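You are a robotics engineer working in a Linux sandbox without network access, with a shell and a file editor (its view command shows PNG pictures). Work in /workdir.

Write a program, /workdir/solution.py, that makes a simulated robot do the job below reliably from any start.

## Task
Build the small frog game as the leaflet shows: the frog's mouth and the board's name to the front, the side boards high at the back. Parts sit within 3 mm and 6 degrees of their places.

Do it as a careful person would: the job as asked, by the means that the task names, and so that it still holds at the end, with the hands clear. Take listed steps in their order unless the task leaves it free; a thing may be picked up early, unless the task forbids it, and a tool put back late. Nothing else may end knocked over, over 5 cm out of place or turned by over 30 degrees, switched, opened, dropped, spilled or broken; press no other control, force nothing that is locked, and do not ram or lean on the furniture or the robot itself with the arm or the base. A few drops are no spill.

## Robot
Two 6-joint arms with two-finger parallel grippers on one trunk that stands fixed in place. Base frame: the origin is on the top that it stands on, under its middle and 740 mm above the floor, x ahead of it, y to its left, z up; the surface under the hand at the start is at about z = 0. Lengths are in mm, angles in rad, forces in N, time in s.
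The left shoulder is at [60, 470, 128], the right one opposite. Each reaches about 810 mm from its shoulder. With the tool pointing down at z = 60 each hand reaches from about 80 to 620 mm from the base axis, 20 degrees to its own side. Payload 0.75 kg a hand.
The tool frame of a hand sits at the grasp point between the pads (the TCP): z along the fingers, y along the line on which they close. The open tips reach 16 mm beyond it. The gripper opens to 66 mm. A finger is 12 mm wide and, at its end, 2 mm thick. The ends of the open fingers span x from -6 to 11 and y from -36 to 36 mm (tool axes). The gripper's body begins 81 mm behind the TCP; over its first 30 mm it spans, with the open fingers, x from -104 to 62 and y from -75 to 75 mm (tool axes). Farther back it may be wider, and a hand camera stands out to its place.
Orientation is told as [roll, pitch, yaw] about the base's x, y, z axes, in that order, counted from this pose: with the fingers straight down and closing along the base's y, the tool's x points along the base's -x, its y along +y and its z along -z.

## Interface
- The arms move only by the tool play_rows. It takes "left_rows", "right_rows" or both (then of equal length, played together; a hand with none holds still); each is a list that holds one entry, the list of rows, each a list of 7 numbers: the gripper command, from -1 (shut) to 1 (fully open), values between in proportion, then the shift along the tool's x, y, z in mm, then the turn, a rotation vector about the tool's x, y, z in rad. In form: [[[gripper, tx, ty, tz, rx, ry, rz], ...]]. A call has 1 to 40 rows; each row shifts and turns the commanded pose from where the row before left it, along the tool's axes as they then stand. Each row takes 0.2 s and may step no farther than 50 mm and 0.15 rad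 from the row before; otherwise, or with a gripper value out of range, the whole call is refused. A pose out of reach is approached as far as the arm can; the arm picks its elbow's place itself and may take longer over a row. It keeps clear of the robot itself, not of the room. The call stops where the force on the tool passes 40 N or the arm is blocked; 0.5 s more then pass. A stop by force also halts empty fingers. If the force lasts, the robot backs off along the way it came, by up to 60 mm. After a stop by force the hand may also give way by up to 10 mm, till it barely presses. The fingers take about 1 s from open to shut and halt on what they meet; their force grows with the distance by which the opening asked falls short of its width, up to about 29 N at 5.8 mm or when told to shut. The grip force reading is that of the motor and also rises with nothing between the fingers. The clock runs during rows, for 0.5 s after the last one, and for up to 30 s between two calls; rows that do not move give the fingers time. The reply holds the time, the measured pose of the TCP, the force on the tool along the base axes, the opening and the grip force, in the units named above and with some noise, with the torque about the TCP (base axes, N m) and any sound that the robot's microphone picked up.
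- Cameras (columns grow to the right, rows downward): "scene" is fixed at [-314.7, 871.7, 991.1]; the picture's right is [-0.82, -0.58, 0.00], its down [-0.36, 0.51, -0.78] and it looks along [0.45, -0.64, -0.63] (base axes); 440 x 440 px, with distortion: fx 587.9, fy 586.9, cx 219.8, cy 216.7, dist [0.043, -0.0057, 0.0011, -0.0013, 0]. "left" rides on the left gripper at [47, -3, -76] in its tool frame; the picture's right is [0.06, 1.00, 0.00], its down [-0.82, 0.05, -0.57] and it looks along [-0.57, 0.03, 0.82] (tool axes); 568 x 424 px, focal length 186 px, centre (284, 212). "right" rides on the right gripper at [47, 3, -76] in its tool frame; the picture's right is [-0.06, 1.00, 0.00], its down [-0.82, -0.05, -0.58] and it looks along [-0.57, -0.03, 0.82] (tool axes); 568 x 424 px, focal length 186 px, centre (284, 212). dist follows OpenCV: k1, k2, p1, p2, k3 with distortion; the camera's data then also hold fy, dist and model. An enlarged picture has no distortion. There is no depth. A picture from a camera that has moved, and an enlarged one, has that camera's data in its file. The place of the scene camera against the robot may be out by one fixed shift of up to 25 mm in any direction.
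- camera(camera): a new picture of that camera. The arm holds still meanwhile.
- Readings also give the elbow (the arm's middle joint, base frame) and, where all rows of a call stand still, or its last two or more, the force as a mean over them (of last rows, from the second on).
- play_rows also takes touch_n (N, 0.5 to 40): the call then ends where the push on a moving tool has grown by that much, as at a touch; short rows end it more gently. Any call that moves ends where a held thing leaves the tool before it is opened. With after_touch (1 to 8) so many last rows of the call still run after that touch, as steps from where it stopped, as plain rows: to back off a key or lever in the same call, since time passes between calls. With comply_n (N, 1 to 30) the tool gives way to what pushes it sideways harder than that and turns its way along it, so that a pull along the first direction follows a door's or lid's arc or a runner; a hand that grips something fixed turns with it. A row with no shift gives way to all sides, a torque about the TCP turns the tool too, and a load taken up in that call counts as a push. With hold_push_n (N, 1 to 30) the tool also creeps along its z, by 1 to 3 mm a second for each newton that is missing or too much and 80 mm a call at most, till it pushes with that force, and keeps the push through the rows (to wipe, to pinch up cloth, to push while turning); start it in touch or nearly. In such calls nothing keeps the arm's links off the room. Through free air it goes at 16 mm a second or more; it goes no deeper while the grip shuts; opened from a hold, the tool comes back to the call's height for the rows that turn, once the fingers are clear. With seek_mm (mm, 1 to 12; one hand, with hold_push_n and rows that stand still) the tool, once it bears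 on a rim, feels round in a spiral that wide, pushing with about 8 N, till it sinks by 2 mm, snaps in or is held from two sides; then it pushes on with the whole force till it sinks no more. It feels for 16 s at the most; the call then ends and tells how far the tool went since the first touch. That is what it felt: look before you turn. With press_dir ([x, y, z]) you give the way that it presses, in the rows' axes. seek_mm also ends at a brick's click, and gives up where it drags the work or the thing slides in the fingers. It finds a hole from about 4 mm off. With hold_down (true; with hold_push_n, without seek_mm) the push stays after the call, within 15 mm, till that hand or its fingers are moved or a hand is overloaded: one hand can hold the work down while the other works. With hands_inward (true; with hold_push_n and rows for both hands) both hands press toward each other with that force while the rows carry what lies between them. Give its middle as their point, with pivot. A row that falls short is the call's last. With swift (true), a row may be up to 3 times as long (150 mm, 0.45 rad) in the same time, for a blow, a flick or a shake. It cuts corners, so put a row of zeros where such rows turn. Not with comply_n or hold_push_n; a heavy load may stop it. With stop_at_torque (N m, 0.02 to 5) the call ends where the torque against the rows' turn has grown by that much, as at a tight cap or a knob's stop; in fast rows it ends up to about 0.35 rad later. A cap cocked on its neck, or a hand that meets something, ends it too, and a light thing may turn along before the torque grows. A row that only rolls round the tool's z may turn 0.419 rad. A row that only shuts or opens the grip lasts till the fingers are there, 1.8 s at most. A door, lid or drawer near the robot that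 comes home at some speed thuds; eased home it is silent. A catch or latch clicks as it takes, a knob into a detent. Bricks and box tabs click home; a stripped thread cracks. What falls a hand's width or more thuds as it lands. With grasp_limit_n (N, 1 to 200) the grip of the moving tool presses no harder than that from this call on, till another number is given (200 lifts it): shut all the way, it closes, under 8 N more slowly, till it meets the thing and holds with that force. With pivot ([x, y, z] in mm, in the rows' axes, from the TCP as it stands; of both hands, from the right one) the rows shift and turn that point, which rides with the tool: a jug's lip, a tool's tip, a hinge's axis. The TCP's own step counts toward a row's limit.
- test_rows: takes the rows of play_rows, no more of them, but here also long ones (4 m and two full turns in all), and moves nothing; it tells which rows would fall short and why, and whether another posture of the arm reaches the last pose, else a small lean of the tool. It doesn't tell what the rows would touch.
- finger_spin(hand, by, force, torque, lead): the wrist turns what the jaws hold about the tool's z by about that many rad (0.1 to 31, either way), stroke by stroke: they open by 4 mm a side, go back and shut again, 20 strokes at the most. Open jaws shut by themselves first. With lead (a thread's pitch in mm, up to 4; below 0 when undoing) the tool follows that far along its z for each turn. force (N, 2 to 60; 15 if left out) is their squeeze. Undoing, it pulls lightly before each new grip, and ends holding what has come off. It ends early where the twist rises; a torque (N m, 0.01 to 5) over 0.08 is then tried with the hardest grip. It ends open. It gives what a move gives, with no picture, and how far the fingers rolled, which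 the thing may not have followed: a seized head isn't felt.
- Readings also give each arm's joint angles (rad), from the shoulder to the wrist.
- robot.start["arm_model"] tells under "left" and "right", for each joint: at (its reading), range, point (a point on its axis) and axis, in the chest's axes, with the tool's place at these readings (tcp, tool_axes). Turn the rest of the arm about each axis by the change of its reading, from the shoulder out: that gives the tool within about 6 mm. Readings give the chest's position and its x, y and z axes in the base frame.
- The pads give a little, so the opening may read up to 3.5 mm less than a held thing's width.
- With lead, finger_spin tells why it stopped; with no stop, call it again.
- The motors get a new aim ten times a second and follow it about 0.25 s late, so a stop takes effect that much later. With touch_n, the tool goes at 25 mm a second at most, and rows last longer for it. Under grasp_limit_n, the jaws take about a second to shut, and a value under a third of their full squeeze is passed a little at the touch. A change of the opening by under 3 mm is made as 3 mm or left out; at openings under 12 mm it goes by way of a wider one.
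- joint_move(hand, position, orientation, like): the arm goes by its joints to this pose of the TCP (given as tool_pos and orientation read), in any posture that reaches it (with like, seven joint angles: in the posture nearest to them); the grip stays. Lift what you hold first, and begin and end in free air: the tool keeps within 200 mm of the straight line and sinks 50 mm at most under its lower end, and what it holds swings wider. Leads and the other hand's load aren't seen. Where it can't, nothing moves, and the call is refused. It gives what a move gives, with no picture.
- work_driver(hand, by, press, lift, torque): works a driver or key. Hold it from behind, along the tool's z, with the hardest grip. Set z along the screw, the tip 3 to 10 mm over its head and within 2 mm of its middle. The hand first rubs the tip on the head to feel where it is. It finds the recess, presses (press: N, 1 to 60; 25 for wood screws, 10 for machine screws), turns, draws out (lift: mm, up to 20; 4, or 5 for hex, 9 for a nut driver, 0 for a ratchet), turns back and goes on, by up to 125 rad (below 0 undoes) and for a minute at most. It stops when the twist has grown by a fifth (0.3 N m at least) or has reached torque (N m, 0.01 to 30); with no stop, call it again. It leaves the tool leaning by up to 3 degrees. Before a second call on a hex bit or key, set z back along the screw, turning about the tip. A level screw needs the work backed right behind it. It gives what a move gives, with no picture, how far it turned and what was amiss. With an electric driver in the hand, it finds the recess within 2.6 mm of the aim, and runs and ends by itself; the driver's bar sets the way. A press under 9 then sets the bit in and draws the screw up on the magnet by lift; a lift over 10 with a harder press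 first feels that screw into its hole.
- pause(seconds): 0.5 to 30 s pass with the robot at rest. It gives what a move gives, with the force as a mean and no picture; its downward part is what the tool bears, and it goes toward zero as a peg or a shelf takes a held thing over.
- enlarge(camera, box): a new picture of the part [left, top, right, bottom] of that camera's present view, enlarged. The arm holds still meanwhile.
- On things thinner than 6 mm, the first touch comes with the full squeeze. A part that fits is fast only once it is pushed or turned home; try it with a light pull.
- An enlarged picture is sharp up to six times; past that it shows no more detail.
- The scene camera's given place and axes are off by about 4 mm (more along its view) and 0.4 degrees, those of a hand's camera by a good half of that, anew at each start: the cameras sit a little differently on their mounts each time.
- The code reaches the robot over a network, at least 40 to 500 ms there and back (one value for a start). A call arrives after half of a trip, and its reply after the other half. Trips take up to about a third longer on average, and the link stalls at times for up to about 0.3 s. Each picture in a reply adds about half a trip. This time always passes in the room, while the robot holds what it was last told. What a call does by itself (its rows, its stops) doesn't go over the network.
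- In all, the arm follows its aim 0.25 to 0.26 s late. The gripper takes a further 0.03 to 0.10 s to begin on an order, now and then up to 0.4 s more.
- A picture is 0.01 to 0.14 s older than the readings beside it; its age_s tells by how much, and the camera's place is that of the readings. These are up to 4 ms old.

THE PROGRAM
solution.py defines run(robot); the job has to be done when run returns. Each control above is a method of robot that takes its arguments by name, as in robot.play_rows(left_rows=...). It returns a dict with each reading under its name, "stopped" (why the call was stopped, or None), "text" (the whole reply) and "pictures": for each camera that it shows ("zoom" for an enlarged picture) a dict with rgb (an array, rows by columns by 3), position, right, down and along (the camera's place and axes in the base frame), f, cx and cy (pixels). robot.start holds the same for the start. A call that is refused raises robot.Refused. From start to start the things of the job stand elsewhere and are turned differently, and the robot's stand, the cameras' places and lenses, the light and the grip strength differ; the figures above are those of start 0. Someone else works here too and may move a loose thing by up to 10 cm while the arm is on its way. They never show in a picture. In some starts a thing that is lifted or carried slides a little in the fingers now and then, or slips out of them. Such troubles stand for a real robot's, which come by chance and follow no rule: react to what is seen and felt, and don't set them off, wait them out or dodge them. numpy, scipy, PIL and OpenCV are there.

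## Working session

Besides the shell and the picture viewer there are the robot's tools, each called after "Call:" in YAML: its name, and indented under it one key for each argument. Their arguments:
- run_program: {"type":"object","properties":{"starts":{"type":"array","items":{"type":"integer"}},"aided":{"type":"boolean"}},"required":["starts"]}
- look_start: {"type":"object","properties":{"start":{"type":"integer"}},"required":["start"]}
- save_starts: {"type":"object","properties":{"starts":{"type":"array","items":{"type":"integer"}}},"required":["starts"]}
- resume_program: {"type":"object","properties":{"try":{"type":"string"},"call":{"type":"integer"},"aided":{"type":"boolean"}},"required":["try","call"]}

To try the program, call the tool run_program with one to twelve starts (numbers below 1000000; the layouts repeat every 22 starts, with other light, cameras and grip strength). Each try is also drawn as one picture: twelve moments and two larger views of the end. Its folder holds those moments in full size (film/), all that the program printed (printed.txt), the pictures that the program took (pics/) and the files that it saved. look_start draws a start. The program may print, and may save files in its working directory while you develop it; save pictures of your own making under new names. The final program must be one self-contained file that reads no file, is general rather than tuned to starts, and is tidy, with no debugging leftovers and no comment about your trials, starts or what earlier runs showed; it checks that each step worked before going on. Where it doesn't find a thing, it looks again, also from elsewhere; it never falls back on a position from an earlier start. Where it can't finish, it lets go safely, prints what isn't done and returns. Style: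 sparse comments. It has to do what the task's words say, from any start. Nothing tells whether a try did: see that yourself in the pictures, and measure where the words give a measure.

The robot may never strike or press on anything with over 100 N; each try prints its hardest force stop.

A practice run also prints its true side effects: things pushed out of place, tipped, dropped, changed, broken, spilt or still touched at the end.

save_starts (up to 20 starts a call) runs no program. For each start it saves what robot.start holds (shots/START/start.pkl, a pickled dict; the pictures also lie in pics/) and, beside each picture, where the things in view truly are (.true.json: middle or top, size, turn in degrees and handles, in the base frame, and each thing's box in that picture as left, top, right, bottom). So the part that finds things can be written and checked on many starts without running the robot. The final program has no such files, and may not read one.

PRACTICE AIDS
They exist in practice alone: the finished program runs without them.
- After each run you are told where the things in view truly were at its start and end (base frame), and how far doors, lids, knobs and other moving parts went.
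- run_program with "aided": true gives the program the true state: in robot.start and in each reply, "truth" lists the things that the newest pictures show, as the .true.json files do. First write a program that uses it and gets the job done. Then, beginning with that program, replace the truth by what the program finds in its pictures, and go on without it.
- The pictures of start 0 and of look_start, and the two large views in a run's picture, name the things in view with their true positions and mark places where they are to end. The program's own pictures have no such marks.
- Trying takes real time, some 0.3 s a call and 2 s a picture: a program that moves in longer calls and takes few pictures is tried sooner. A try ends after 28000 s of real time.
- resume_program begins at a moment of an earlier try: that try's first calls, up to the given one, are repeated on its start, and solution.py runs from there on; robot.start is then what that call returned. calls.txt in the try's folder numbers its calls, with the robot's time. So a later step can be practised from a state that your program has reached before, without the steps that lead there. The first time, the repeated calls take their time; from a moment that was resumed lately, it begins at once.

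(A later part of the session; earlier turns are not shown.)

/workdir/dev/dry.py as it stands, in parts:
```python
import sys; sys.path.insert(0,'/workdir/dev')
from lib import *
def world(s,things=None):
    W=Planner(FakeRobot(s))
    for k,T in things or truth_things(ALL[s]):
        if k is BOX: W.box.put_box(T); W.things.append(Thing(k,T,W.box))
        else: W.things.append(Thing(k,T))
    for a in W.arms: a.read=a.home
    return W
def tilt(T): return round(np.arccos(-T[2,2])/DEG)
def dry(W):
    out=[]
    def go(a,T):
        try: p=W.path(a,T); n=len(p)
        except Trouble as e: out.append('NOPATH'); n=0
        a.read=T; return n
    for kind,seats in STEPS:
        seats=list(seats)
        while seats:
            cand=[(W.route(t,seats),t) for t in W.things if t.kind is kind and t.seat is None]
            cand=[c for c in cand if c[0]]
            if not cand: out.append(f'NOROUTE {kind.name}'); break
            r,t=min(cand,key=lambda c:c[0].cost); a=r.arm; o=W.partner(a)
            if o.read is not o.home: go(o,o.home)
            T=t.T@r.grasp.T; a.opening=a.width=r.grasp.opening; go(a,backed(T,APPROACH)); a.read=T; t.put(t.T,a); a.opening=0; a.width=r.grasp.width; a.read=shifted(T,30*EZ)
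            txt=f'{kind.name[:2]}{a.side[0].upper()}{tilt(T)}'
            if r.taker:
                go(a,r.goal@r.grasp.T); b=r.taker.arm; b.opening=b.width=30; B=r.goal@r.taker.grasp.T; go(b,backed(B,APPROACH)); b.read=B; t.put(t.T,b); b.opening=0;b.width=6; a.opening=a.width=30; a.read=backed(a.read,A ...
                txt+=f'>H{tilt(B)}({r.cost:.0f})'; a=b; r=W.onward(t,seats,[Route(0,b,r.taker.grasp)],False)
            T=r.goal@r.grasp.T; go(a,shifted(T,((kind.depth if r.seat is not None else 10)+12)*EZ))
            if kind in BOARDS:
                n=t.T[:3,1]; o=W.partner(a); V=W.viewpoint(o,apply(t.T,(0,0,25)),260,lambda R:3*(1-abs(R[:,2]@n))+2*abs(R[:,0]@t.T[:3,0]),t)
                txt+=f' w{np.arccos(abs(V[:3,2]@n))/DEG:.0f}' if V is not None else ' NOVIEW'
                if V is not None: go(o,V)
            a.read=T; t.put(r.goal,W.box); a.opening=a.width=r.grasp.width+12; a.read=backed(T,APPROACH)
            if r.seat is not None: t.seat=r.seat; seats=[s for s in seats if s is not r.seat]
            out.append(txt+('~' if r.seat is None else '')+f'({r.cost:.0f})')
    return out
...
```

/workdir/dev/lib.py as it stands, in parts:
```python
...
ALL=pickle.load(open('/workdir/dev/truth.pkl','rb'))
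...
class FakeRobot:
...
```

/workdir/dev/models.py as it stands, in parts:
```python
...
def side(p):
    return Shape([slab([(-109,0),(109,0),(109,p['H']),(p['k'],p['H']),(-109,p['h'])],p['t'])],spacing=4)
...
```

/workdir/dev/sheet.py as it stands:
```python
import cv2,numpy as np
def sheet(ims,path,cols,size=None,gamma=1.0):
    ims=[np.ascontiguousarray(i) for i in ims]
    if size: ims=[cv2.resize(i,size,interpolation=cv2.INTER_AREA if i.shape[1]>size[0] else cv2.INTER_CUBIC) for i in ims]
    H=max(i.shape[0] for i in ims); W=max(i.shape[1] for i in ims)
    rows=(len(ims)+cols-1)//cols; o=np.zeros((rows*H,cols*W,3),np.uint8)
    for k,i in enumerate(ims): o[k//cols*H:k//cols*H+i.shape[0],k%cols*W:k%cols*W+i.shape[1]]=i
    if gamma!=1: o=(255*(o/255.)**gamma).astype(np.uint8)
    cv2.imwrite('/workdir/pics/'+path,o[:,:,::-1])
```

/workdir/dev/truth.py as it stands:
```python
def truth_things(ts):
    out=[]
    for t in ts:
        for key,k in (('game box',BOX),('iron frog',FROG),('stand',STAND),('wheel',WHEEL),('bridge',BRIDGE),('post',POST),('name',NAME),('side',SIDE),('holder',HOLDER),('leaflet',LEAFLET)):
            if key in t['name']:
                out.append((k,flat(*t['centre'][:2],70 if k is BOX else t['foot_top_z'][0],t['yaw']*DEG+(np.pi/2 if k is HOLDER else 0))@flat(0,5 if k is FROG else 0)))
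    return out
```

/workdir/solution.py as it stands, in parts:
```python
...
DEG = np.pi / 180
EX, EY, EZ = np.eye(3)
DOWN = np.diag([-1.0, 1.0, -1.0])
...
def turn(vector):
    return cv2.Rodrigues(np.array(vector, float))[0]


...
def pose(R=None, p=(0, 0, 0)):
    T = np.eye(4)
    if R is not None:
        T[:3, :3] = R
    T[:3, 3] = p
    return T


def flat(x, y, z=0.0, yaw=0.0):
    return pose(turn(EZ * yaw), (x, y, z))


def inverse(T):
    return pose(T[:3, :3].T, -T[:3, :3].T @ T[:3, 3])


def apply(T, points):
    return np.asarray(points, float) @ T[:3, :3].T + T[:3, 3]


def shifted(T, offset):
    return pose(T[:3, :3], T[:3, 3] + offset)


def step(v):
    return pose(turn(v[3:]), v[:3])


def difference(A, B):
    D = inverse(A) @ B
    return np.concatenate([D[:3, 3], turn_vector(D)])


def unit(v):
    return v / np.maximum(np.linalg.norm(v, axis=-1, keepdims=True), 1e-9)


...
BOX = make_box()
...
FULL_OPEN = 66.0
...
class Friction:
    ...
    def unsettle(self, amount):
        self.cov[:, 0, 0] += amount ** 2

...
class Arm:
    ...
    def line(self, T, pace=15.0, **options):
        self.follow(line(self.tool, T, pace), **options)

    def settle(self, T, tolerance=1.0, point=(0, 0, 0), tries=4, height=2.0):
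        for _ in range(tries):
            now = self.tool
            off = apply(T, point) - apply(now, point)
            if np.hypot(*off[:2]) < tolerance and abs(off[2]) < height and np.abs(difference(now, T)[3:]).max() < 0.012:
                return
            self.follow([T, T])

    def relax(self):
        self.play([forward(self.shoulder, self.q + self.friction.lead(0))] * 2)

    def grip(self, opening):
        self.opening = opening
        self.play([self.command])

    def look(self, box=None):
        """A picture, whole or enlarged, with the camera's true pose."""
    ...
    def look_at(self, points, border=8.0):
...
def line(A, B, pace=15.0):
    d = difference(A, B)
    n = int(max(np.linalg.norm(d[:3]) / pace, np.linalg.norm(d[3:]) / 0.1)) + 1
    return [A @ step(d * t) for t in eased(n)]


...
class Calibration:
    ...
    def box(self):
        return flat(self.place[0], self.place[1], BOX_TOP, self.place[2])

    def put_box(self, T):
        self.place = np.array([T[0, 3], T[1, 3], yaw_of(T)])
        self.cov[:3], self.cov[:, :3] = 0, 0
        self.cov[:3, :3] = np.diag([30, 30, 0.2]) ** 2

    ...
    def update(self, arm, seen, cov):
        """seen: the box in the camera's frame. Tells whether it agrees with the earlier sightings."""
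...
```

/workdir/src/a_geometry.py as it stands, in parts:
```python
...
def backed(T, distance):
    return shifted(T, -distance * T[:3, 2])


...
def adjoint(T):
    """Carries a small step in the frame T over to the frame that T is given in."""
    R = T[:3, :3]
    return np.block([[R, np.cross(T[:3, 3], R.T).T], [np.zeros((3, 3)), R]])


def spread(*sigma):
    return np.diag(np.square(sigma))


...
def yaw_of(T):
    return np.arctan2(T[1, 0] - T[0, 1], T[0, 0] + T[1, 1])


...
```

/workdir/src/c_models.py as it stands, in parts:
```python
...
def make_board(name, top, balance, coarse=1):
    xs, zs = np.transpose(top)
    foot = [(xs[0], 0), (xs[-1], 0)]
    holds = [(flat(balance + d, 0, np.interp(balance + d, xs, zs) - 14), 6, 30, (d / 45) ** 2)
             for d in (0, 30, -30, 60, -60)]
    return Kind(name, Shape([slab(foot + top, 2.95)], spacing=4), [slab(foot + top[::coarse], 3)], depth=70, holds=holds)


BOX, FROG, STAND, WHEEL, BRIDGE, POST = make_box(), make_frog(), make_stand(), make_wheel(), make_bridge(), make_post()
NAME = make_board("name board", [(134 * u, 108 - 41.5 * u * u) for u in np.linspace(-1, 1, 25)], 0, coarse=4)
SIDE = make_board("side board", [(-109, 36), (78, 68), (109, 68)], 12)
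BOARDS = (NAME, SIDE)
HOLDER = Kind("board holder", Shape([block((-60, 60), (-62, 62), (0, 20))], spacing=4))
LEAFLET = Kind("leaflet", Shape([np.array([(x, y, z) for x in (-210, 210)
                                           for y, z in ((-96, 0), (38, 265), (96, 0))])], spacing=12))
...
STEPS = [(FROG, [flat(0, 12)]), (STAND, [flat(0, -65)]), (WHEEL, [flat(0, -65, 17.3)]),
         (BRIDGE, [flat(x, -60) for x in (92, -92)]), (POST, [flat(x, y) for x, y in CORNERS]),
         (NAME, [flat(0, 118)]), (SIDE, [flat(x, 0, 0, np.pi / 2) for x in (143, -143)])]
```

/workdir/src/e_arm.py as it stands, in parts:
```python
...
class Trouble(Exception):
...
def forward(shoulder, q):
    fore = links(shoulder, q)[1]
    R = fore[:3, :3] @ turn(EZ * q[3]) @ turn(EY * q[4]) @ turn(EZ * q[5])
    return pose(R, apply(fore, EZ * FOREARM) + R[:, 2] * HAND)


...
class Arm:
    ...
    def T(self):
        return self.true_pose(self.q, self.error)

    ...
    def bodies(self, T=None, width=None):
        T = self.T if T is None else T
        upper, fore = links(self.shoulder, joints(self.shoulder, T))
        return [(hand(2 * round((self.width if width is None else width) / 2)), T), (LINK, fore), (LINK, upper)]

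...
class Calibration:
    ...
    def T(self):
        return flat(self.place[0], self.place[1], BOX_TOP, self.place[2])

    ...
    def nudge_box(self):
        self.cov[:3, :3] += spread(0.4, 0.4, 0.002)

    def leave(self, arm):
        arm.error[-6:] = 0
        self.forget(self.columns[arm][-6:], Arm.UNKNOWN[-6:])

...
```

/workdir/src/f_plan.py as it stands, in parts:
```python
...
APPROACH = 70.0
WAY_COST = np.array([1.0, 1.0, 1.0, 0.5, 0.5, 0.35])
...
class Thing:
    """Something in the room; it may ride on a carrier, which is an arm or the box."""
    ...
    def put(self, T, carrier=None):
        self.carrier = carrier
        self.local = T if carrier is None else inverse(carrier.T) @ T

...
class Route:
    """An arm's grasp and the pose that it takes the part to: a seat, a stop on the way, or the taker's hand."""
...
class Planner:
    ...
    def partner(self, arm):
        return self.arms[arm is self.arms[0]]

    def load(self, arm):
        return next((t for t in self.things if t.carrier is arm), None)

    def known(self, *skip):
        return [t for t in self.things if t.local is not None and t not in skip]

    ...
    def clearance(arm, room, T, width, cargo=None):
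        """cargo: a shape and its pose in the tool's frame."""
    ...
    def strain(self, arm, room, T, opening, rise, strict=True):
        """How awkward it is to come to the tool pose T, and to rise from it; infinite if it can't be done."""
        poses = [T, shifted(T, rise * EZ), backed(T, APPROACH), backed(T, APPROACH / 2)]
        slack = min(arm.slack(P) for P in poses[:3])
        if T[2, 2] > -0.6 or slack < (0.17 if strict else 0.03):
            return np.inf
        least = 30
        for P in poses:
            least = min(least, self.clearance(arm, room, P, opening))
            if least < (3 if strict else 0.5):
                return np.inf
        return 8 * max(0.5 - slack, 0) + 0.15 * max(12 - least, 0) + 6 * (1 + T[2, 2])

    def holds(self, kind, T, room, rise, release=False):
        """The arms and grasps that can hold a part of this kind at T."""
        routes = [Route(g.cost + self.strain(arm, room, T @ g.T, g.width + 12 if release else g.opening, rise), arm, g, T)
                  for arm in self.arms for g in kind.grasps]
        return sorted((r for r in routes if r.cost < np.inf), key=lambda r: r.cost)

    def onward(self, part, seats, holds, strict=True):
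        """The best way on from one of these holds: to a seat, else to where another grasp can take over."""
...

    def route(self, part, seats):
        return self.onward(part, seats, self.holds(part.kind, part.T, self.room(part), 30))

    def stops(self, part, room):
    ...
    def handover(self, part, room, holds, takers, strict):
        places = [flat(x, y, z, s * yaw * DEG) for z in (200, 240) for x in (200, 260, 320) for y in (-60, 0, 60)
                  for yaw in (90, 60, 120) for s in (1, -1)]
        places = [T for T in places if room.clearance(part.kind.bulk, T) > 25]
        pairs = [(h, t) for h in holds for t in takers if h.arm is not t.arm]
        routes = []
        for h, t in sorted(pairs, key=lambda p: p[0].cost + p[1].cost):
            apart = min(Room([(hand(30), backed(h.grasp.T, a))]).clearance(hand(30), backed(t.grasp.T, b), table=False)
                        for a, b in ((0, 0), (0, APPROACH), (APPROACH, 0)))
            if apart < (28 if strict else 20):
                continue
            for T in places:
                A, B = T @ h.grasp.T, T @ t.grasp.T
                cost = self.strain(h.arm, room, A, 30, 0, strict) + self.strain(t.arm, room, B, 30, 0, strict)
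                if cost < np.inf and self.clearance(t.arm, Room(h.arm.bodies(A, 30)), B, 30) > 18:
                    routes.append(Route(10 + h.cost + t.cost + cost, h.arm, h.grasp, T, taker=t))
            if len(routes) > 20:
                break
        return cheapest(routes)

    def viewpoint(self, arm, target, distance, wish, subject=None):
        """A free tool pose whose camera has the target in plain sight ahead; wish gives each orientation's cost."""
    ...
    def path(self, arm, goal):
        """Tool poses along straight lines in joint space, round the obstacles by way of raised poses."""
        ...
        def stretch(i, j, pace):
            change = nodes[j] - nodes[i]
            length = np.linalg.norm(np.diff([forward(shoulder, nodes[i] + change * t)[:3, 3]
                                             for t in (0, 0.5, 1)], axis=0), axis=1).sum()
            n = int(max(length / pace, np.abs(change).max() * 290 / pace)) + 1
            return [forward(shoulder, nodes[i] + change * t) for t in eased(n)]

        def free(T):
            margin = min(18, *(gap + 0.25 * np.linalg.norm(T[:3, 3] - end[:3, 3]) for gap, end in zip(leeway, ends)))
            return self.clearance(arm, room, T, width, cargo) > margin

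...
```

```bash
cd /workdir && cat > dev/dbg2.py <<'E'
import sys; sys.path.insert(0,'/workdir/dev')
from dry import *
def name(g): return (round(g.T[0,3]), int(np.sign(g.T[0,0])), round(np.arcsin(g.T[0,2])/DEG))
for s in (3,18,19):
    W=world(s); B=W.box.T
    for kind,seats in STEPS[:-1]:
        for t,seat in zip([t for t in W.things if t.kind is kind],seats): t.put(B@seat,W.box); t.seat=seat
    for t in [t for t in W.things if t.kind is SIDE]:
        room=W.room(t); H=W.holds(SIDE,t.T,room,30)
        print(s,sorted(name(h.grasp) for h in H))
        for seat in STEPS[-1][1]:
            r=W.onward(t,[seat],H)
            if r and r.taker: print('   ->',name(r.grasp),name(r.taker.grasp),r.goal[:3,3],yaw_of(r.goal)/DEG)
    for seat in STEPS[-1][1]:
        tk=W.holds(SIDE,B@seat,room,82,True); print('  takers',(B@seat)[:2,3],sorted((h.arm.side[0],*name(h.grasp)) for h in tk))
E
python dev/dbg2.py
```

```text
3 [(-20, 1, -28), (-20, 1, -15), (-20, 1, 0), (-20, 1, 15), (-20, 1, 28), (-20, 1, 40), (-16, -1, -28), (-16, -1, -15), (-16, -1, 0), (-16, -1, 15), (-16, -1, 28), (-16, -1, 40), (10, 1, -28), (10, 1, -15), (10, 1, 0), (10, 1, 15), (10, 1, 28), (10, 1, 40), (14, -1, -40), (14, -1, -28), (14, -1, -15), (14, -1, 0), (14, -1, 15), (14, -1, 28), (14, -1, 40), (40, 1, -28), (40, 1, -15), (40, 1, 0), (40, 1, 15), (40, 1, 28), (40, 1, 40), (44, -1, -40), (44, -1, -28), (44, -1, -15), (44, -1, 0), (44, -1, 15), (44, -1, 28), (44, -1, 40), (70, 1, -28), (70, 1, -15), (70, 1, 0), (70, 1, 15), (70, 1, 28), (70, 1, 40), (74, -1, -40), (74, -1, -28), (74, -1, -15), (74, -1, 0), (74, -1, 15), (74, -1, 28), (74, -1, 40)]
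   -> (74, -1, -28) (-20, 1, 15) [320. -60. 200.] 90.0
3 [(-20, 1, -28), (-20, 1, -15), (-20, 1, 0), (-16, -1, -28), (-16, -1, -15), (-16, -1, 0), (10, 1, -28), (10, 1, -15), (10, 1, 0), (10, 1, 15), (14, -1, -28), (14, -1, -15), (14, -1, 0), (14, -1, 15), (14, -1, 28), (40, 1, -28), (40, 1, -15), (40, 1, 0), (40, 1, 15), (40, 1, 28), (44, -1, -15), (44, -1, 0), (44, -1, 15), (44, -1, 28), (44, -1, 40), (70, 1, -15), (70, 1, 0), (70, 1, 15), (70, 1, 28), (70, 1, 40), (74, -1, 0), (74, -1, 15), (74, -1, 28), (74, -1, 40)]
  takers [285.46 -99.46] [('r', -50, 1, -28), ('r', -50, 1, -15), ('r', -50, 1, 0), ('r', -50, 1, 15), ('r', -46, -1, -15), ('r', -46, -1, 0), ('r', -46, -1, 15), ('r', -20, 1, -28), ('r', -20, 1, -15), ('r', -20, 1, 0), ('r', -20, 1, 15), ('r', -20, 1, 28), ('r', -16, -1, -15), ('r', -16, -1, 0), ('r', -16, -1, 15), ('r', -16, -1, 28), ('r', 10, 1, -15), ('r', 10, 1, 0), ('r', 10, 1, 15), ('r', 10, 1, 28), ('r', 14, -1, -15), ('r', 14, -1, 0), ('r', 14, -1, 15), ('r', 14, -1, 28), ('r', 14, -1, 40), ('r', 40, 1, -15), ('r', 40, 1, 0), ('r', 40, 1, 15), ('r', 40, 1, 28), ('r', 44, -1, -15), ('r', 44, -1, 0), ('r', 44, -1, 15), ('r', 44, -1, 28), ('r', 44, -1, 40), ('r', 70, 1, 0), ('r', 70, 1, 15), ('r', 70, 1, 28), ('r', 70, 1, 40), ('r', 74, -1, 0), ('r', 74, -1, 15), ('r', 74, -1, 28), ('r', 74, -1, 40)]
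  takers [260.54 185.46] [('l', -50, 1, -28), ('l', -50, 1, -15), ('l', -50, 1, 0), ('l', -50, 1, 15), ('l', -46, -1, -15), ('l', -46, -1, 0), ('l', -46, -1, 15), ('l', -20, 1, -28), ('l', -20, 1, -15), ('l', -20, 1, 0), ('l', -20, 1, 15), ('l', -20, 1, 28), ('l', -16, -1, -15), ('l', -16, -1, 0), ('l', -16, -1, 15), ('l', -16, -1, 28), ('l', 10, 1, -28), ('l', 10, 1, -15), ('l', 10, 1, 0), ('l', 10, 1, 15), ('l', 10, 1, 28), ('l', 14, -1, -28), ('l', 14, -1, -15), ('l', 14, -1, 0), ('l', 14, -1, 15), ('l', 14, -1, 28), ('l', 14, -1, 40), ('l', 40, 1, -28), ('l', 40, 1, -15), ('l', 40, 1, 0), ('l', 40, 1, 15), ('l', 40, 1, 28), ('l', 44, -1, -28), ('l', 44, -1, -15), ('l', 44, -1, 0), ('l', 44, -1, 15), ('l', 44, -1, 28), ('l', 44, -1, 40), ('l', 70, 1, -28), ('l', 70, 1, -15), ('l', 70, 1, 0), ('l', 70, 1, 15), ('l', 70, 1, 28), ('l', 70, 1, 40), ('l', 74, -1, -15), ('l', 74, -1, 0), ('l', 74, -1, 15), ('l', 74, -1, 28), ('l', 74, -1, 40)]
18 [(-20, 1, -28), (-20, 1, -15), (-20, 1, 0), (-20, 1, 15), (-20, 1, 28), (-20, 1, 40), (-16, -1, -28), (-16, -1, -15), (-16, -1, 0), (-16, -1, 15), (-16, -1, 28), (-16, -1, 40), (10, 1, -15), (10, 1, 0), (10, 1, 15), (10, 1, 28), (10, 1, 40), (14, -1, -40), (14, -1, -28), (14, -1, -15), (14, -1, 0), (14, -1, 15), (14, -1, 28), (14, -1, 40), (40, 1, -15), (40, 1, 0), (40, 1, 15), (40, 1, 28), (40, 1, 40), (44, -1, -28), (44, -1, -15), (44, -1, 0), (44, -1, 15), (44, -1, 28), (44, -1, 40), (70, 1, -15), (70, 1, 0), (70, 1, 15), (70, 1, 28), (70, 1, 40), (74, -1, -28), (74, -1, -15), (74, -1, 0), (74, -1, 15), (74, -1, 28), (74, -1, 40)]
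   -> (74, -1, -15) (-20, 1, 28) [320.   0. 200.] 90.0
18 [(-20, 1, -28), (-20, 1, -15), (-20, 1, 0), (-20, 1, 15), (-20, 1, 28), (-20, 1, 40), (-16, -1, -28), (-16, -1, -15), (-16, -1, 0), (-16, -1, 15), (-16, -1, 28), (-16, -1, 40), (10, 1, -28), (10, 1, -15), (10, 1, 0), (10, 1, 15), (10, 1, 28), (10, 1, 40), (14, -1, -15), (14, -1, 0), (14, -1, 15), (14, -1, 28), (14, -1, 40), (40, 1, -15), (40, 1, 0), (40, 1, 15), (40, 1, 28), (40, 1, 40), (44, -1, 0), (44, -1, 15), (44, -1, 28), (44, -1, 40), (70, 1, 15), (70, 1, 28), (70, 1, 40), (74, -1, 15), (74, -1, 28), (74, -1, 40)]
  takers [ 352.98 -135.65] [('r', -50, 1, -28), ('r', -50, 1, -15), ('r', -50, 1, 0), ('r', -50, 1, 15), ('r', -46, -1, -15), ('r', -46, -1, 0), ('r', -46, -1, 15), ('r', -20, 1, -15), ('r', -20, 1, 0), ('r', -20, 1, 15), ('r', -20, 1, 28), ('r', -16, -1, -15), ('r', -16, -1, 0), ('r', -16, -1, 15), ('r', -16, -1, 28), ('r', 10, 1, -15), ('r', 10, 1, 0), ('r', 10, 1, 15), ('r', 10, 1, 28), ('r', 14, -1, -15), ('r', 14, -1, 0), ('r', 14, -1, 15), ('r', 14, -1, 28), ('r', 14, -1, 40), ('r', 40, 1, -15), ('r', 40, 1, 0), ('r', 40, 1, 15), ('r', 40, 1, 28), ('r', 44, -1, 0), ('r', 44, -1, 15), ('r', 44, -1, 28), ('r', 44, -1, 40), ('r', 70, 1, 0), ('r', 70, 1, 15), ('r', 70, 1, 28), ('r', 70, 1, 40), ('r', 74, -1, 0), ('r', 74, -1, 15), ('r', 74, -1, 28), ('r', 74, -1, 40)]
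  takers [333.02 149.65] [('l', -50, 1, -28), ('l', -50, 1, -15), ('l', -50, 1, 0), ('l', -50, 1, 15), ('l', -46, -1, -15), ('l', -46, -1, 0), ('l', -46, -1, 15), ('l', -20, 1, -28), ('l', -20, 1, -15), ('l', -20, 1, 0), ('l', -20, 1, 15), ('l', -20, 1, 28), ('l', -16, -1, -15), ('l', -16, -1, 0), ('l', -16, -1, 15), ('l', -16, -1, 28), ('l', 10, 1, -28), ('l', 10, 1, -15), ('l', 10, 1, 0), ('l', 10, 1, 15), ('l', 10, 1, 28), ('l', 14, -1, -28), ('l', 14, -1, -15), ('l', 14, -1, 0), ('l', 14, -1, 15), ('l', 14, -1, 28), ('l', 14, -1, 40), ('l', 40, 1, -15), ('l', 40, 1, 0), ('l', 40, 1, 15), ('l', 40, 1, 28), ('l', 44, -1, -15), ('l', 44, -1, 0), ('l', 44, -1, 15), ('l', 44, -1, 28), ('l', 44, -1, 40), ('l', 70, 1, -15), ('l', 70, 1, 0), ('l', 70, 1, 15), ('l', 70, 1, 28), ('l', 70, 1, 40), ('l', 74, -1, -15), ('l', 74, -1, 0), ('l', 74, -1, 15), ('l', 74, -1, 28), ('l', 74, -1, 40)]
19 [(-16, -1, -28), (-16, -1, -15), (-16, -1, 0), (-16, -1, 15), (14, -1, -28), (14, -1, -15), (14, -1, 0), (14, -1, 15), (14, -1, 28), (44, -1, -28), (44, -1, -15), (44, -1, 0), (44, -1, 15), (44, -1, 28), (74, -1, -15), (74, -1, 0), (74, -1, 15), (74, -1, 28)]
19 [(-16, -1, -15), (-16, -1, 0), (-16, -1, 15), (14, -1, 0), (14, -1, 15), (14, -1, 28), (44, -1, 28)]
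  takers [368.8   60.48] [('l', -50, 1, -28), ('l', -50, 1, -15), ('l', -46, -1, -15), ('l', -20, 1, -28), ('l', -20, 1, -15), ('l', -20, 1, 0), ('l', -16, -1, -15), ('l', -16, -1, 0), ('l', 10, 1, -28), ('l', 10, 1, -15), ('l', 10, 1, 0), ('l', 14, -1, -28), ('l', 14, -1, -15), ('l', 14, -1, 0), ('l', 40, 1, -28), ('l', 40, 1, -15), ('l', 40, 1, 0), ('l', 44, -1, -28), ('l', 44, -1, -15), ('l', 44, -1, 0), ('l', 70, 1, -28), ('l', 70, 1, -15), ('l', 70, 1, 0), ('l', 70, 1, 15), ('l', 74, -1, -15), ('l', 74, -1, 0), ('l', 74, -1, 15), ('r', -50, 1, 15), ('r', -46, -1, 15), ('r', -20, 1, 28), ('r', -16, -1, 28), ('r', 14, -1, 40), ('r', 44, -1, 40)]
  takers [83.2  45.52] [('l', -50, 1, -28), ('l', -50, 1, -15), ('l', -50, 1, 0), ('l', -20, 1, -28), ('l', -20, 1, -15), ('l', -20, 1, 0), ('l', -20, 1, 15), ('l', 10, 1, -28), ('l', 10, 1, -15), ('l', 10, 1, 0), ('l', 10, 1, 15), ('l', 40, 1, -28), ('l', 40, 1, -15), ('l', 40, 1, 0), ('l', 40, 1, 15), ('l', 70, 1, -28), ('l', 70, 1, -15), ('l', 70, 1, 0), ('l', 70, 1, 15), ('r', -46, -1, 0), ('r', -46, -1, 15), ('r', -16, -1, 0), ('r', -16, -1, 15), ('r', -16, -1, 28), ('r', 14, -1, 0), ('r', 14, -1, 15), ('r', 14, -1, 28), ('r', 14, -1, 40), ('r', 44, -1, 15), ('r', 44, -1, 28), ('r', 44, -1, 40), ('r', 74, -1, 28), ('r', 74, -1, 40)]
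```

```bash
cd /workdir && python - <<'E'
import re
p='src/c_models.py'; s=open(p).read()
s=s.replace("""np.interp(balance + d, xs, zs) - 14), 6, 30, (d / 45) ** 2)
             for d in (0, 30, -30, 60, -60)]""","""np.interp(balance + d, xs, zs) - 11), 6, 30, (d / 45) ** 2)
             for d in (0, 30, -30, 55, -55, 80, -80)]""")
open(p,'w').write(s)
p='src/f_plan.py'; s=open(p).read()
s=s.replace("""        return 8 * max(0.5 - slack, 0) + 0.15 * max(12 - least, 0) + 6 * (1 + T[2, 2])""","""        grazing = max((T @ arm.mount)[2, 2] + 0.7, 0)
        return 8 * max(0.5 - slack, 0) + 0.15 * max(12 - least, 0) + 6 * (1 + T[2, 2]) + 8 * grazing""")
s=s.replace("if apart < (28 if strict else 20):","if apart < (25 if strict else 18):")
old=s[s.index("        def free(T):"):]
new='''        def free(T, wish):
            margin = min(wish, *(gap + wish / 72 * np.linalg.norm(T[:3, 3] - end[:3, 3]) for gap, end in zip(leeway, ends)))
            return self.clearance(arm, room, T, width, cargo) > margin

        for wish in (18, 11, 6):
            cost = np.abs(nodes[:, None] - nodes) @ WAY_COST + 0.25
            cost[:, [i for i in range(2, len(nodes)) if not free(forward(shoulder, nodes[i]), wish)]] = 0
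            passed = set()
            for _ in range(150):
                before = dijkstra(cost, indices=0, return_predecessors=True)[1]
                if before[1] < 0:
                    break
                legs = [(before[1], 1)]
                while legs[0][0]:
                    legs.insert(0, (before[legs[0][0]], legs[0][0]))
                for leg in legs:
                    if leg not in passed and not all(free(T, wish) for T in stretch(*leg, wish)):
                        cost[leg] = 0
                        break
                    passed.add(leg)
                else:
                    return [T for leg in legs for T in stretch(*leg, 24 if load else 32)]
        raise Trouble(f"no free way for the {arm.side} arm")
'''
s=s.replace(old,new)
s=s.replace('''    def route(self, part, seats):
        return self.onward(part, seats, self.holds(part.kind, part.T, self.room(part), 30))
''','''    def next_move(self, kind, seats):
        """A loose part and its route to one of these seats, the seat farthest from the parts first."""
        parts = [t for t in self.known() if t.kind is kind and t.seat is None]
        holds = {t: self.holds(kind, t.T, self.room(t), 30) for t in parts}
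        nearness = [min((np.linalg.norm((self.box.T @ seat)[:3, 3] - h[0].arm.shoulder) for h in holds.values() if h),
                        default=0) for seat in seats]
        for i in np.argsort(nearness)[::-1]:
            moves = [(self.onward(t, [seats[i]], holds[t]), t) for t in parts]
            if any(route for route, _ in moves):
                return min((move for move in moves if move[0]), key=lambda move: move[0].cost)
        raise Trouble(f"no way to bring the {kind.name} to its seat")
''')
open(p,'w').write(s)
p='dev/dry.py'; s=open(p).read()
s=s.replace('''            cand=[(W.route(t,seats),t) for t in W.things if t.kind is kind and t.seat is None]
            cand=[c for c in cand if c[0]]
            if not cand: out.append(f'NOROUTE {kind.name}'); break
            r,t=min(cand,key=lambda c:c[0].cost); a=r.arm; o=W.partner(a)''','''            try: r,t=W.next_move(kind,seats)
            except Trouble: out.append(f'NOROUTE {kind.name}'); break
            a=r.arm; o=W.partner(a)''')
s=s.replace("txt+=f'>H{tilt(B)}({r.cost:.0f})'","txt+=f'[{r.grasp.T[0,3]:.0f}]>H{tilt(B)}[{r.taker.grasp.T[0,3]:.0f}]({r.cost:.0f})'")
open(p,'w').write(s)
E
(python dev/dry.py 0 1 2 3 4 5 6 7 8 9 > /tmp/o1 &  python dev/dry.py 10 11 12 13 14 15 16 17 18 19 > /tmp/o2; wait); cat /tmp/o1 /tmp/o2
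```

```text
0 frR28(6) miR0(1) paR15(3) brR28(5) brR0(2) poR0~(10) poR15(1) poR0(0) poR0~(10) poL0(0) poR40(13) naL15 w31(1) siL15[69]>H28[-20](16) w23(1) siL0 w23(0) 27s
1 frR15(3) miR0(0) paR0(2) brL15(2) brR15(3) poR0~(10) poR15(1) poL0(0) poR40(7) poR0(0) naL28 w22(5) siL15[69]>H28[-20](16) w22(1) siL0 w22(0) 24s
2 frR28(6) miR15(1) paR15(4) brL0(1) brR0(0) poR0~(10) poR15(1) poL0(0) poR40(14) poR0(0) naL15 w22(8) siL15[69]>H28[-20](16) w22(1) siL0 w22(0) 21s
3 frR15(3) miR0(0) paR0(4) brR28(5) brR0(2) poR0~(10) poR15(1) poL0(0) poR40(7) poR0(0) naL15 w23(2) siL28[69]>H15[-20](16) w23(0) siL0 w23(0) 30s
4 frR0(2) miR15(3) paR40(8) brR0~(10) brL0(0) brR28(4) poR0~(10) poL0(0) poR28(6) poR15(1) poR0(0) naL28[-57]>H28[32](18) w22(1) siL15 w22(2) siL0 w34(0) 56s
5 frR0(1) miR0(0) paR0(3) brR15(2) brR0(0) poL15(2) poR28(6) poR0(0) poR0(0) naL28 w22(5) siL28[69]>H15[-20](16) w22(0) siL0 w22(0) 16s
6 frR0(1) miR0(0) paR0(2) brR15(1) brR0(0) poR0~(10) poR15(1) poR0~(10) poL0(0) poR15(2) poR0(0) naL0 w25(0) siL0 w25(2) siL0 w25(1) 32s
7 frR15(5) miR0(1) paR15(3) brR28(3) brR0(0) poR0~(11) poR15(1) poR0~(11) poL0(0) poR40(6) poR0(0) naL28 w22(6) siL15[69]>H28[-20](16) w22(1) siL0 w22(0) 29s
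8 frR28(4) miR0(1) paR15(4) brR28(4) brR0(0) poL28(5) poR40(7) poR15(1) poR0(0) naL28 w22(12) siL15[69]>H28[-20](16) w22(1) siL0 w22(2) 13s
9 frR15(2) miR0(0) paR0(1) brR15(3) brR0(0) poR0~(11) poL15(1) poR40(7) poR15(1) poR0(0) naL40 w22(18) siL15[69]>H28[-20](16) w22(1) siL0 w22(0) 22s
10 frR15(4) miR0(1) paR15(4) brR28(4) brR0(1) poR0~(10) poR15(1) poL0(0) poR40(12) poR0(0) naL15 w22(7) siL15[69]>H28[-20](16) w22(1) siL0 w22(0) 23s
11 frR15(6) miR0(1) paR15(4) brR28(4) brR0(0) poR0~(11) poR15(1) poL0(1) poR40(7) poR0(0) naL28 w22(6) siL15[69]>H28[-20](16) w22(1) siL0 w22(0) 20s
12 frR15(3) miR0(0) paR15(3) brR28(4) brR0(1) poR0~(10) poR15(1) poL0(0) poR40(7) poR15(1) naL15 w22(4) siL28[44]>H15[-45](16) w22(0) siL0 w22(0) 26s
13 frR15(3) miR0(0) paR15(3) brR0(0) brR28(4) poR0~(11) poR15(1) poR0~(11) poL15(1) poR40(7) poR15(2) naL28 w22(8) siL15[69]>H28[-20](16) w22(1) siL0 w22(0) 28s
14 frR28(6) miR28(5) paR0~(14) paL15(2) brR0~(10) brR15(1) brL0(0) poL28(4) poR0~(10) poR15(1) poR0(0) poR0~(10) poL0(0) naL0 w46(2) siL15[-45]>H15[69](17) w22(0) siL0 w22(0) 26s
15 frR0(2) miR0(0) paR0(1) brR15(3) brR28(4) poR0~(11) poL15(1) poR28(6) poR0(0) poR15(2) naL40 w22(9) siL15[69]>H28[-20](16) w22(1) siL0 w22(2) 21s
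16 frR0~(11) frL0(1) miR15(2) paR15(3) brR28(3) brR0(2) poL15(3) poL40(13) poR15(1) poR28(5) naL0 w23(0) siL15 w23(1) siL0 w45(3) 13s
17 frR15(3) miR28(3) paR40(8) brR0~(10) brL0(0) brR28(3) poR0~(10) poR28(2) poR0~(10) poL0(0) poR28(4) poR0(1) naL28[-32]>H28[57](17) w23(1) siL15 w31(3) siL0 w31(0) 30s
18 frR15(2) miR0(1) paR0(2) brR15(3) brR0(0) poR0~(10) poR15(1) poL0(0) poR28(5) poR15(2) naL28 w22(5) siL15[69]>H28[-20](16) w22(1) siL0 w22(0) 24s
19 frR15(3) miR0(0) paR0(1) brR15(1) brR0(1) poL28(7) poR28(7) poR15(1) poR0(0) naL0 w22(0) siL0 w22(1) siL15[94]>H28[-41](24) w34(3) 11s
```

```bash
cd /workdir && python - <<'E'
p='src/f_plan.py'; s=open(p).read()
s=s.replace('''        nearness = [min((np.linalg.norm((self.box.T @ seat)[:3, 3] - h[0].arm.shoulder) for h in holds.values() if h),
                        default=0) for seat in seats]
        for i in np.argsort(nearness)[::-1]:
            moves = [(self.onward(t, [seats[i]], holds[t]), t) for t in parts]
''','''        shoulder = self.nearest(np.mean([t.T[:3, 3] for t in parts], axis=0)).shoulder
        for seat in sorted(seats, key=lambda seat: -np.linalg.norm((self.box.T @ seat)[:3, 3] - shoulder)):
            moves = [(self.onward(t, [seat], holds[t]), t) for t in parts]
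''')
s=s.replace('''    def load(self, arm):''','''    def nearest(self, point):
        return min(self.arms, key=lambda arm: np.linalg.norm(point - arm.shoulder))

    def load(self, arm):''')
open(p,'w').write(s)
E
cat > src/g_sight.py <<'E'

# ---------------------------------------------------------------- sighting

STANDING = spread(30, 30, 1.5, 0.012, 0.012, 0.3)
SEATED = spread(4, 4, 5, 0.08, 0.08, 0.1)
HELD = spread(3, 1.5, 3, 0.025, 0.12, 0.025)


def pivoted(T, R, point):
    return pose(R, point - R @ point) @ T


class Watcher(Planner):
    """Moves the cameras about and measures the poses of things that are roughly known."""

    def travel(self, arm, goal):
        arm.follow(self.path(arm, goal))
        self.box.leave(arm)
        if np.linalg.norm(difference(arm.T, goal)[:3]) > 25:
            raise Trouble(f"the {arm.side} arm fell short")

    def rest(self, arm):
        if np.linalg.norm(difference(arm.T, arm.home)[:3]) > 30:
            self.travel(arm, arm.home)

    def blockers(self, arm, subject):
        things = [(t.kind.bulk, t.T, 0 if t.kind in (BOX, HOLDER) else 1) for t in self.known(subject)]
        return things + [(*arm.bodies()[0], 1)] + [(shape, T, 3) for shape, T in self.partner(arm).bodies()]

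    def sight_box(self, arm):
        view, doubt, T = arm.look(), self.box.doubt(arm), self.box.T
        sigma = np.sqrt(np.diag(doubt))
        guesses = [T]
        if sigma[3:].max() > 0.012:
            guesses = [pivoted(shifted(T, dz * EZ), turn(view.T[:3, 2] * a), view.T[:3, 3])
                       for a in (0, 0.04, -0.04, 0.08, -0.08) for dz in (0, 8, -8)]
        others = self.blockers(arm, next(t for t in self.things if t.kind is BOX))
        fit = search([view], BOX.shape, guesses, 9 * doubt + spread(2, 2, 2, 0.015, 0.015, 0.015), others,
                     min(5 + 3 * sigma[:3].max(), 45), keep=4 if len(guesses) == 1 else 8, grain=1.5)
        return fit.share > 0.55 and fit.count > 30 and self.box.update(arm, inverse(view.T) @ fit.T, fit.cov)

    def sight(self, arm, thing, guesses, doubt, reach):
        shape = thing.kind.shape
        view = arm.look_at(apply(guesses[0], shape.corners), reach + 5)
        return search([view], shape, guesses, doubt, self.blockers(arm, thing), reach)

    def sight_standing(self, arm, part):
        fit = self.sight(arm, part, [part.T @ flat(0, 0, 0, a) for a in (0, 0.12, -0.12)], STANDING, 12)
        if fit.share > 0.5:
            part.put(fit.T, part.carrier)
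        return fit.share > 0.5

    def sight_held(self, arm, part):
        tool = part.carrier.T
        guesses = [tool @ pose(turn(EY * a)) @ part.local for a in (0, 0.07, -0.07)]
        into = adjoint(inverse(part.local))
        fit = self.sight(arm, part, guesses, into @ HELD @ into.T, 6)
        if fit.share > 0.4:
            part.put(fit.T, part.carrier)
        return fit.share > 0.4

    def face(self, arm, board):
        """Takes the arm's camera to where it sees a board's face."""
        T = board.T
        goal = self.viewpoint(arm, apply(T, (0, 0, 25)), 260,
                              lambda R: 3 * (1 - abs(R[:, 2] @ T[:3, 1])) + 2 * abs(R[:, 0] @ T[:3, 0]), board)
        if goal is None:
            raise Trouble("no view of the board")
        self.travel(arm, goal)

    def calibrate(self, arm):
        """Sights the box from several sides and with the hand rolled, to learn the arm's errors."""
        side = np.sign(arm.shoulder[1])
        for roll, tilt, distance in ((0.9, 0, 250), (2.2, 0.2, 200), (-0.5, 0.35, 200), (1.2, 0.6, 230)):
            outward = unit((self.box.T[:3, 3] - arm.shoulder) * (1, 1, 0))
            wish = turn(np.cross(outward, EZ) * tilt) @ turn(-EZ * side * roll) @ DOWN
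            target = self.box.T[:3, 3] - 50 * outward
            goal = self.viewpoint(arm, target + 2 * EZ, distance,
                                  lambda R: 3 - np.trace(wish.T @ R) + 4 * max((R @ arm.mount[:3, 2])[2] + 0.7, 0))
            if goal is not None:
                self.travel(arm, goal)
                self.sight_box(arm)
        self.rest(arm)
E
cat > src/i_work.py <<'E'

# -------------------------------------------------------------------- work

NUDGES = [(0, 0), (0, 0), (1.3, 0), (-1.3, 0), (0, 1.3), (0, -1.3)]


def holding(arm, width):
    return 0.45 * width < arm.width < width + 4


class Builder(Surveyor):
    """Takes the parts to their seats."""

    def take(self, arm, part, grasp):
        T = part.T @ grasp.T
        near = backed(T, 30)
        arm.line(near)
        arm.settle(near, 2, tries=3)
        arm.follow(line(near, T, 6))
        arm.settle(T, 1.5, tries=2)
        off = difference(arm.T, T) * (1, 0, 1, 0, 1, 0)
        arm.grip(0)
        if not holding(arm, grasp.width):
            self.let_go(arm, grasp.opening)
            raise Trouble(f"the {part.kind.name} was missed")
        part.carrier, part.local = arm, step(off) @ inverse(grasp.T)

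    def let_go(self, arm, opening):
        arm.relax()
        arm.grip(min(opening, FULL_OPEN))
        arm.friction.unsettle(0.005)
        arm.line(backed(arm.T, APPROACH), 8)

    def pick(self, part, route):
        """Tells whether it took the part; one that has moved is left for a new plan."""
        arm, planned = route.arm, part.T
        self.rest(self.partner(arm))
        arm.opening = route.grasp.opening
        self.travel(arm, backed(planned @ route.grasp.T, APPROACH))
        if part.carrier is self.box:
            self.sight_box(arm)
        if not self.sight_standing(arm, part):
            self.find_again(part)
            return False
        if np.abs(apply(part.T, part.kind.ends) - apply(planned, part.kind.ends)).max() > 8:
            return False
        self.take(arm, part, route.grasp)
        arm.friction.unsettle(0.008)
        arm.line(shifted(arm.T, 30 * EZ), 6)
        return True

    def hand_over(self, board, route):
        giver, taker, grasp = route.arm, route.taker.arm, route.taker.grasp
        self.travel(giver, route.goal @ inverse(board.local))
        self.face(taker, board)
        if not self.sight_held(taker, board):
            raise Trouble("the board isn't seen in the hand")
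        taker.opening = grasp.opening
        self.travel(taker, backed(board.T @ grasp.T, APPROACH))
        self.take(taker, board, grasp)
        self.let_go(giver, grasp.opening)
        self.rest(giver)

    def lower(self, arm, part, goal, depth):
        """Lines the part up just over its goal and lowers it; tells whether it went all the way down."""
        def tool(height):
            return shifted(goal, height * EZ) @ inverse(part.local)

        def height():
            return part.T[2, 3] - goal[2, 3]

        arm.follow(line(arm.T, tool(depth + 3), 4))
        arm.settle(tool(depth + 3), 0.7, apply(part.local, part.kind.ends))
        last = depth + 3
        for stage in [*np.arange(depth - 7, 2, -12), -4]:
            arm.follow(line(tool(last), tool(stage), 3), free=False)
            last = stage
            if height() > (stage + 4 if stage > 0 else 2.5):
                return False
        return True

    def place(self, part, route):
        arm, kind = route.arm, part.kind
        depth = 0 if route.seat is None else kind.depth
        seat = inverse(self.box.T) @ route.goal

        def hover(height):
            return shifted(self.box.T @ seat, (depth + height) * EZ) @ inverse(part.local)

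        self.travel(arm, hover(12))
        self.box.nudge_box()
        watcher = self.partner(arm) if kind in BOARDS else arm
        if watcher is not arm:
            self.sight_box(arm)
            self.face(watcher, part)
        for nudge in NUDGES:
            for _ in range(3):
                if not self.sight_box(watcher) and route.seat is not None:
                    raise Trouble("the box isn't where it was")
                if not self.sight_held(watcher, part):
                    raise Trouble(f"the {kind.name} isn't seen in the hand")
                off = difference(arm.T, hover(10))
                if np.linalg.norm(off[:3]) < 9 and np.linalg.norm(off[3:]) < 0.05:
                    break
                arm.settle(hover(10), 2, tries=2)
            if self.lower(arm, part, self.box.T @ seat @ flat(*nudge), depth):
                break
            arm.follow(line(arm.T, shifted(arm.T, (hover(10)[2, 3] - arm.T[2, 3]) * EZ), 5), free=False)
        else:
            raise Trouble(f"the {kind.name} won't go in")
        part.put(self.box.T @ seat, self.box if route.goal[2, 3] > 1 else None)
        self.let_go(arm, route.grasp.width + 12)
        if route.seat is not None:
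            part.seat = route.seat
            self.check(watcher, part)

    def check(self, arm, part):
        self.sight_box(arm)
        fit = self.sight(arm, part, [part.T], SEATED, 6)
        off = difference(part.T, fit.T)
        if fit.share > 0.4 and (np.linalg.norm(off[:3]) > 3 or np.linalg.norm(off[3:]) > 5 * DEG):
            print("not seated", off)

    def advance(self, kind, seats):
        route, part = self.next_move(kind, seats)
        if not self.pick(part, route):
            return
        if route.taker:
            self.hand_over(part, route)
            route = self.onward(part, seats, [Route(0, route.taker.arm, route.taker.grasp)], strict=False)
        self.place(part, route)

    def build(self):
        self.survey()
        for kind, seats in STEPS:
            for _ in range(12):
                free = [seat for seat in seats if not any(t.seat is seat for t in self.things)]
                if free:
                    self.advance(kind, free)
        for arm in self.arms:
            self.rest(arm)


def run(robot):
    Builder(robot).build()
E
cat > src/h_survey.py <<'E'

class Surveyor(Watcher):
    pass
E
cat > dev/hook.py <<'E'

# ---- development hook
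import pickle, time, traceback, sys
np.set_printoptions(precision=1, suppress=True, linewidth=200)
LOG = []
class Spy:
    def __init__(s, robot): s.robot, s.start, s.Refused, s.n, s.truth, s.last, s.pics = robot, robot.start, robot.Refused, 0, robot.start.get('truth'), robot.start, 0
    def __getattr__(s, name):
        f = getattr(s.robot, name)
        def call(**k):
            r = f(**k); s.n += 1; s.pics += name in ('camera', 'enlarge')
            if r.get('truth') and name in ('camera', 'enlarge'): s.truth = r['truth']
            if name == 'play_rows': s.last = r
            if r.get('stopped'): say('STOP', r['stopped'])
            return r
        return call
SPY = None; W = None
OUT = open('log.txt', 'w')
def say(*a): print(f'[{SPY.n}]', *a, file=OUT, flush=True)
def f6(d): return f'{np.round(d[:3],1)} {np.round(d[3:]/DEG,1)}'
def true_near(kind, T):
    if not SPY.truth: return None
    c = [U @ flat(0, 0, 0, 2*np.pi*k/kind.turns) for K, U in truth_things(SPY.truth) if K is kind for k in range(kind.turns)]
    return min(c, key=lambda U: np.linalg.norm(difference(T, U) * [1,1,1,30,30,30]), default=None)
NAMES = {id(k.shape): k for k in (BOX, FROG, STAND, WHEEL, BRIDGE, POST, NAME, SIDE, HOLDER, LEAFLET)}
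_search = search
def search(views, shape, guesses, doubt, others, reach, **k):
    fit = _search(views, shape, guesses, doubt, others, reach, **k); kind = NAMES[id(shape)]
    caller = sys._getframe(1).f_code.co_name
    if caller == 'sight': caller = sys._getframe(2).f_code.co_name
    U = true_near(kind, fit.T) if fit.share > .3 else None
    say(f'  #{len(LOG)} {caller} {kind.name} share {fit.share:.2f} n {fit.count} moved', f6(difference(guesses[0], fit.T)), '' if U is None else '| vs truth ' + f6(difference(U, fit.T)))
    v = views[0]
    LOG.append(dict(tag=caller, kind=kind.name, jpg=cv2.imencode('.png', v.rgb)[1], f=v.f, centre=v.centre, T=v.T, fit=fit.T, share=fit.share, guesses=guesses, doubt=doubt, reach=reach, kw=k, truth=SPY.truth, call=SPY.n,
                    others=[(s.solids, T, m) for s, T, m in others]))
    return fit
def wrap(cls, name, after=None, before=None):
    f = getattr(cls, name)
    def g(s, *a, **k):
        if before: before(s, *a, **k)
        r = f(s, *a, **k)
        if after: after(s, r, *a, **k)
        return r
    setattr(cls, name, g)
def tilt(T): return round(np.arccos(-T[2, 2]) / DEG)
wrap(Planner, 'next_move', lambda s, r, *a: say('PLAN', r[1].kind.name, r[0].arm.side, 'from', r[1].T[:3, 3], 'to', r[0].goal[:3, 3], 'tilt', tilt(r[1].T @ r[0].grasp.T), 'cost %.1f' % r[0].cost, 'handover' if r[0].taker else 'stop' if r[0].seat is None else '', 't %.0f' % SPY.last['time']))
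wrap(Watcher, 'travel', lambda s, r, arm, goal: say(' travel', arm.side, goal[:3, 3], 'off', f6(difference(goal, arm.T))))
wrap(Calibration, 'update', lambda s, r, *a: r or say('  box sighting REJECTED'))
wrap(Arm, 'grip', lambda s, r, o: say(' grip', s.side, o, '->', s.width))
wrap(Arm, 'settle', lambda s, r, T, tol, *a, **k: say('  settle %.1f/%.1f' % (r, tol)))
_follow = Arm.follow
def follow(s, poses, free=True):
    _follow(s, poses, free)
    fr = sys._getframe(1)
    if fr.f_code.co_name == 'lower' and not free:
        say('  lower to', fr.f_locals['stage'], 'at', f6(difference(fr.f_locals['goal'], fr.f_locals['part'].T)), 'F', np.array(SPY.last[s.side + '_wrist_force']), 'w', s.width)
Arm.follow = follow
wrap(Builder, 'lower', lambda s, r, *a: r or say('  BLOCKED'))
def run(robot):
    global SPY, W
    SPY = Spy(robot); t0 = time.time(); W = Builder(SPY)
    try: W.build()
    except Exception: print(traceback.format_exc()[-600:]); say(traceback.format_exc())
    finally:
        pickle.dump(LOG, open('log.pkl', 'wb')); print('calls', SPY.n, 'pics', SPY.pics, 'real %.0f cpu %.0f' % (time.time() - t0, time.process_time()))
        for a in W.arms: say(a.side, np.round(a.error * 1e3, 0), np.round(a.friction.state.T * 1e3, 1))
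E
cat > dev/aid.py <<'E'

def aided_survey(self):
    for kind, T in truth_things(self.arms[0].robot.start['truth']):
        if kind is BOX: self.box.put_box(T); self.things.append(Thing(kind, T, self.box))
        else: self.things.append(Thing(kind, T))
    say('things', len(self.things))
    for arm in self.arms: self.rest(arm)
    for arm in self.arms: self.calibrate(arm)
def aided_again(self, part):
    U = true_near(part.kind, part.T); say('FIND AGAIN', U[:3, 3]); part.put(U)
Surveyor.survey = aided_survey
Surveyor.find_again = aided_again
E
cat > dev/build.sh <<'E'
#!/bin/bash
# usage: build.sh final | dev | aided
cd /workdir
python - "$@" <<'P'
import sys,glob
mode=sys.argv[1]
s='\n'.join(open(f).read() for f in sorted(glob.glob('src/*.py')))
if mode!='final': s+='\n'+open('dev/truth.py').read()+open('dev/hook.py').read()
if mode=='aided': s+=open('dev/aid.py').read()
for extra in sys.argv[2:]: s+=open(extra).read()
open('solution.py','w').write(s); compile(s,'solution.py','exec'); print(mode,s.count('\n'),'lines')
P
E
chmod +x dev/build.sh; dev/build.sh aided
python - <<'E'
import sys; sys.path.insert(0,'/workdir/dev')
from lib import *
for s in range(20):
    r=FakeRobot(s); n=set()
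    import json
    for c in ('scene','left','right'):
        j=json.load(open(f'/workdir/shots/{s}/pics/000_{c}.true.json'))
        if s==0 and c=='scene': print(type(j), str(j)[:300])
    print(s,len(ALL[s]),end='; ')
E
```

```text
aided 1329 lines
<class 'dict'> {'time_s': 0.0, 'things': [{'name': 'frog game box', 'centre': [247.0, 73.0, 44.0], 'size': [320.0, 270.0, 88.0], 'yaw': -83.0, 'tilt': 0, 'foot_top_z': [0.0, 88.0], 'box': [129, 216, 299, 355]}, {'name': 'grooved corner post', 'centre': [391.0, -274.0, 35.0], 'size': [26.0, 26.0, 70.0], 'yaw': 93.0
0 15; 1 15; 2 15; 3 15; 4 15; 5 14; 6 15; 7 15; 8 15; 9 15; 10 15; 11 15; 12 15; 13 15; 14 15; 15 15; 16 15; 17 15; 18 15; 19 15; 
```

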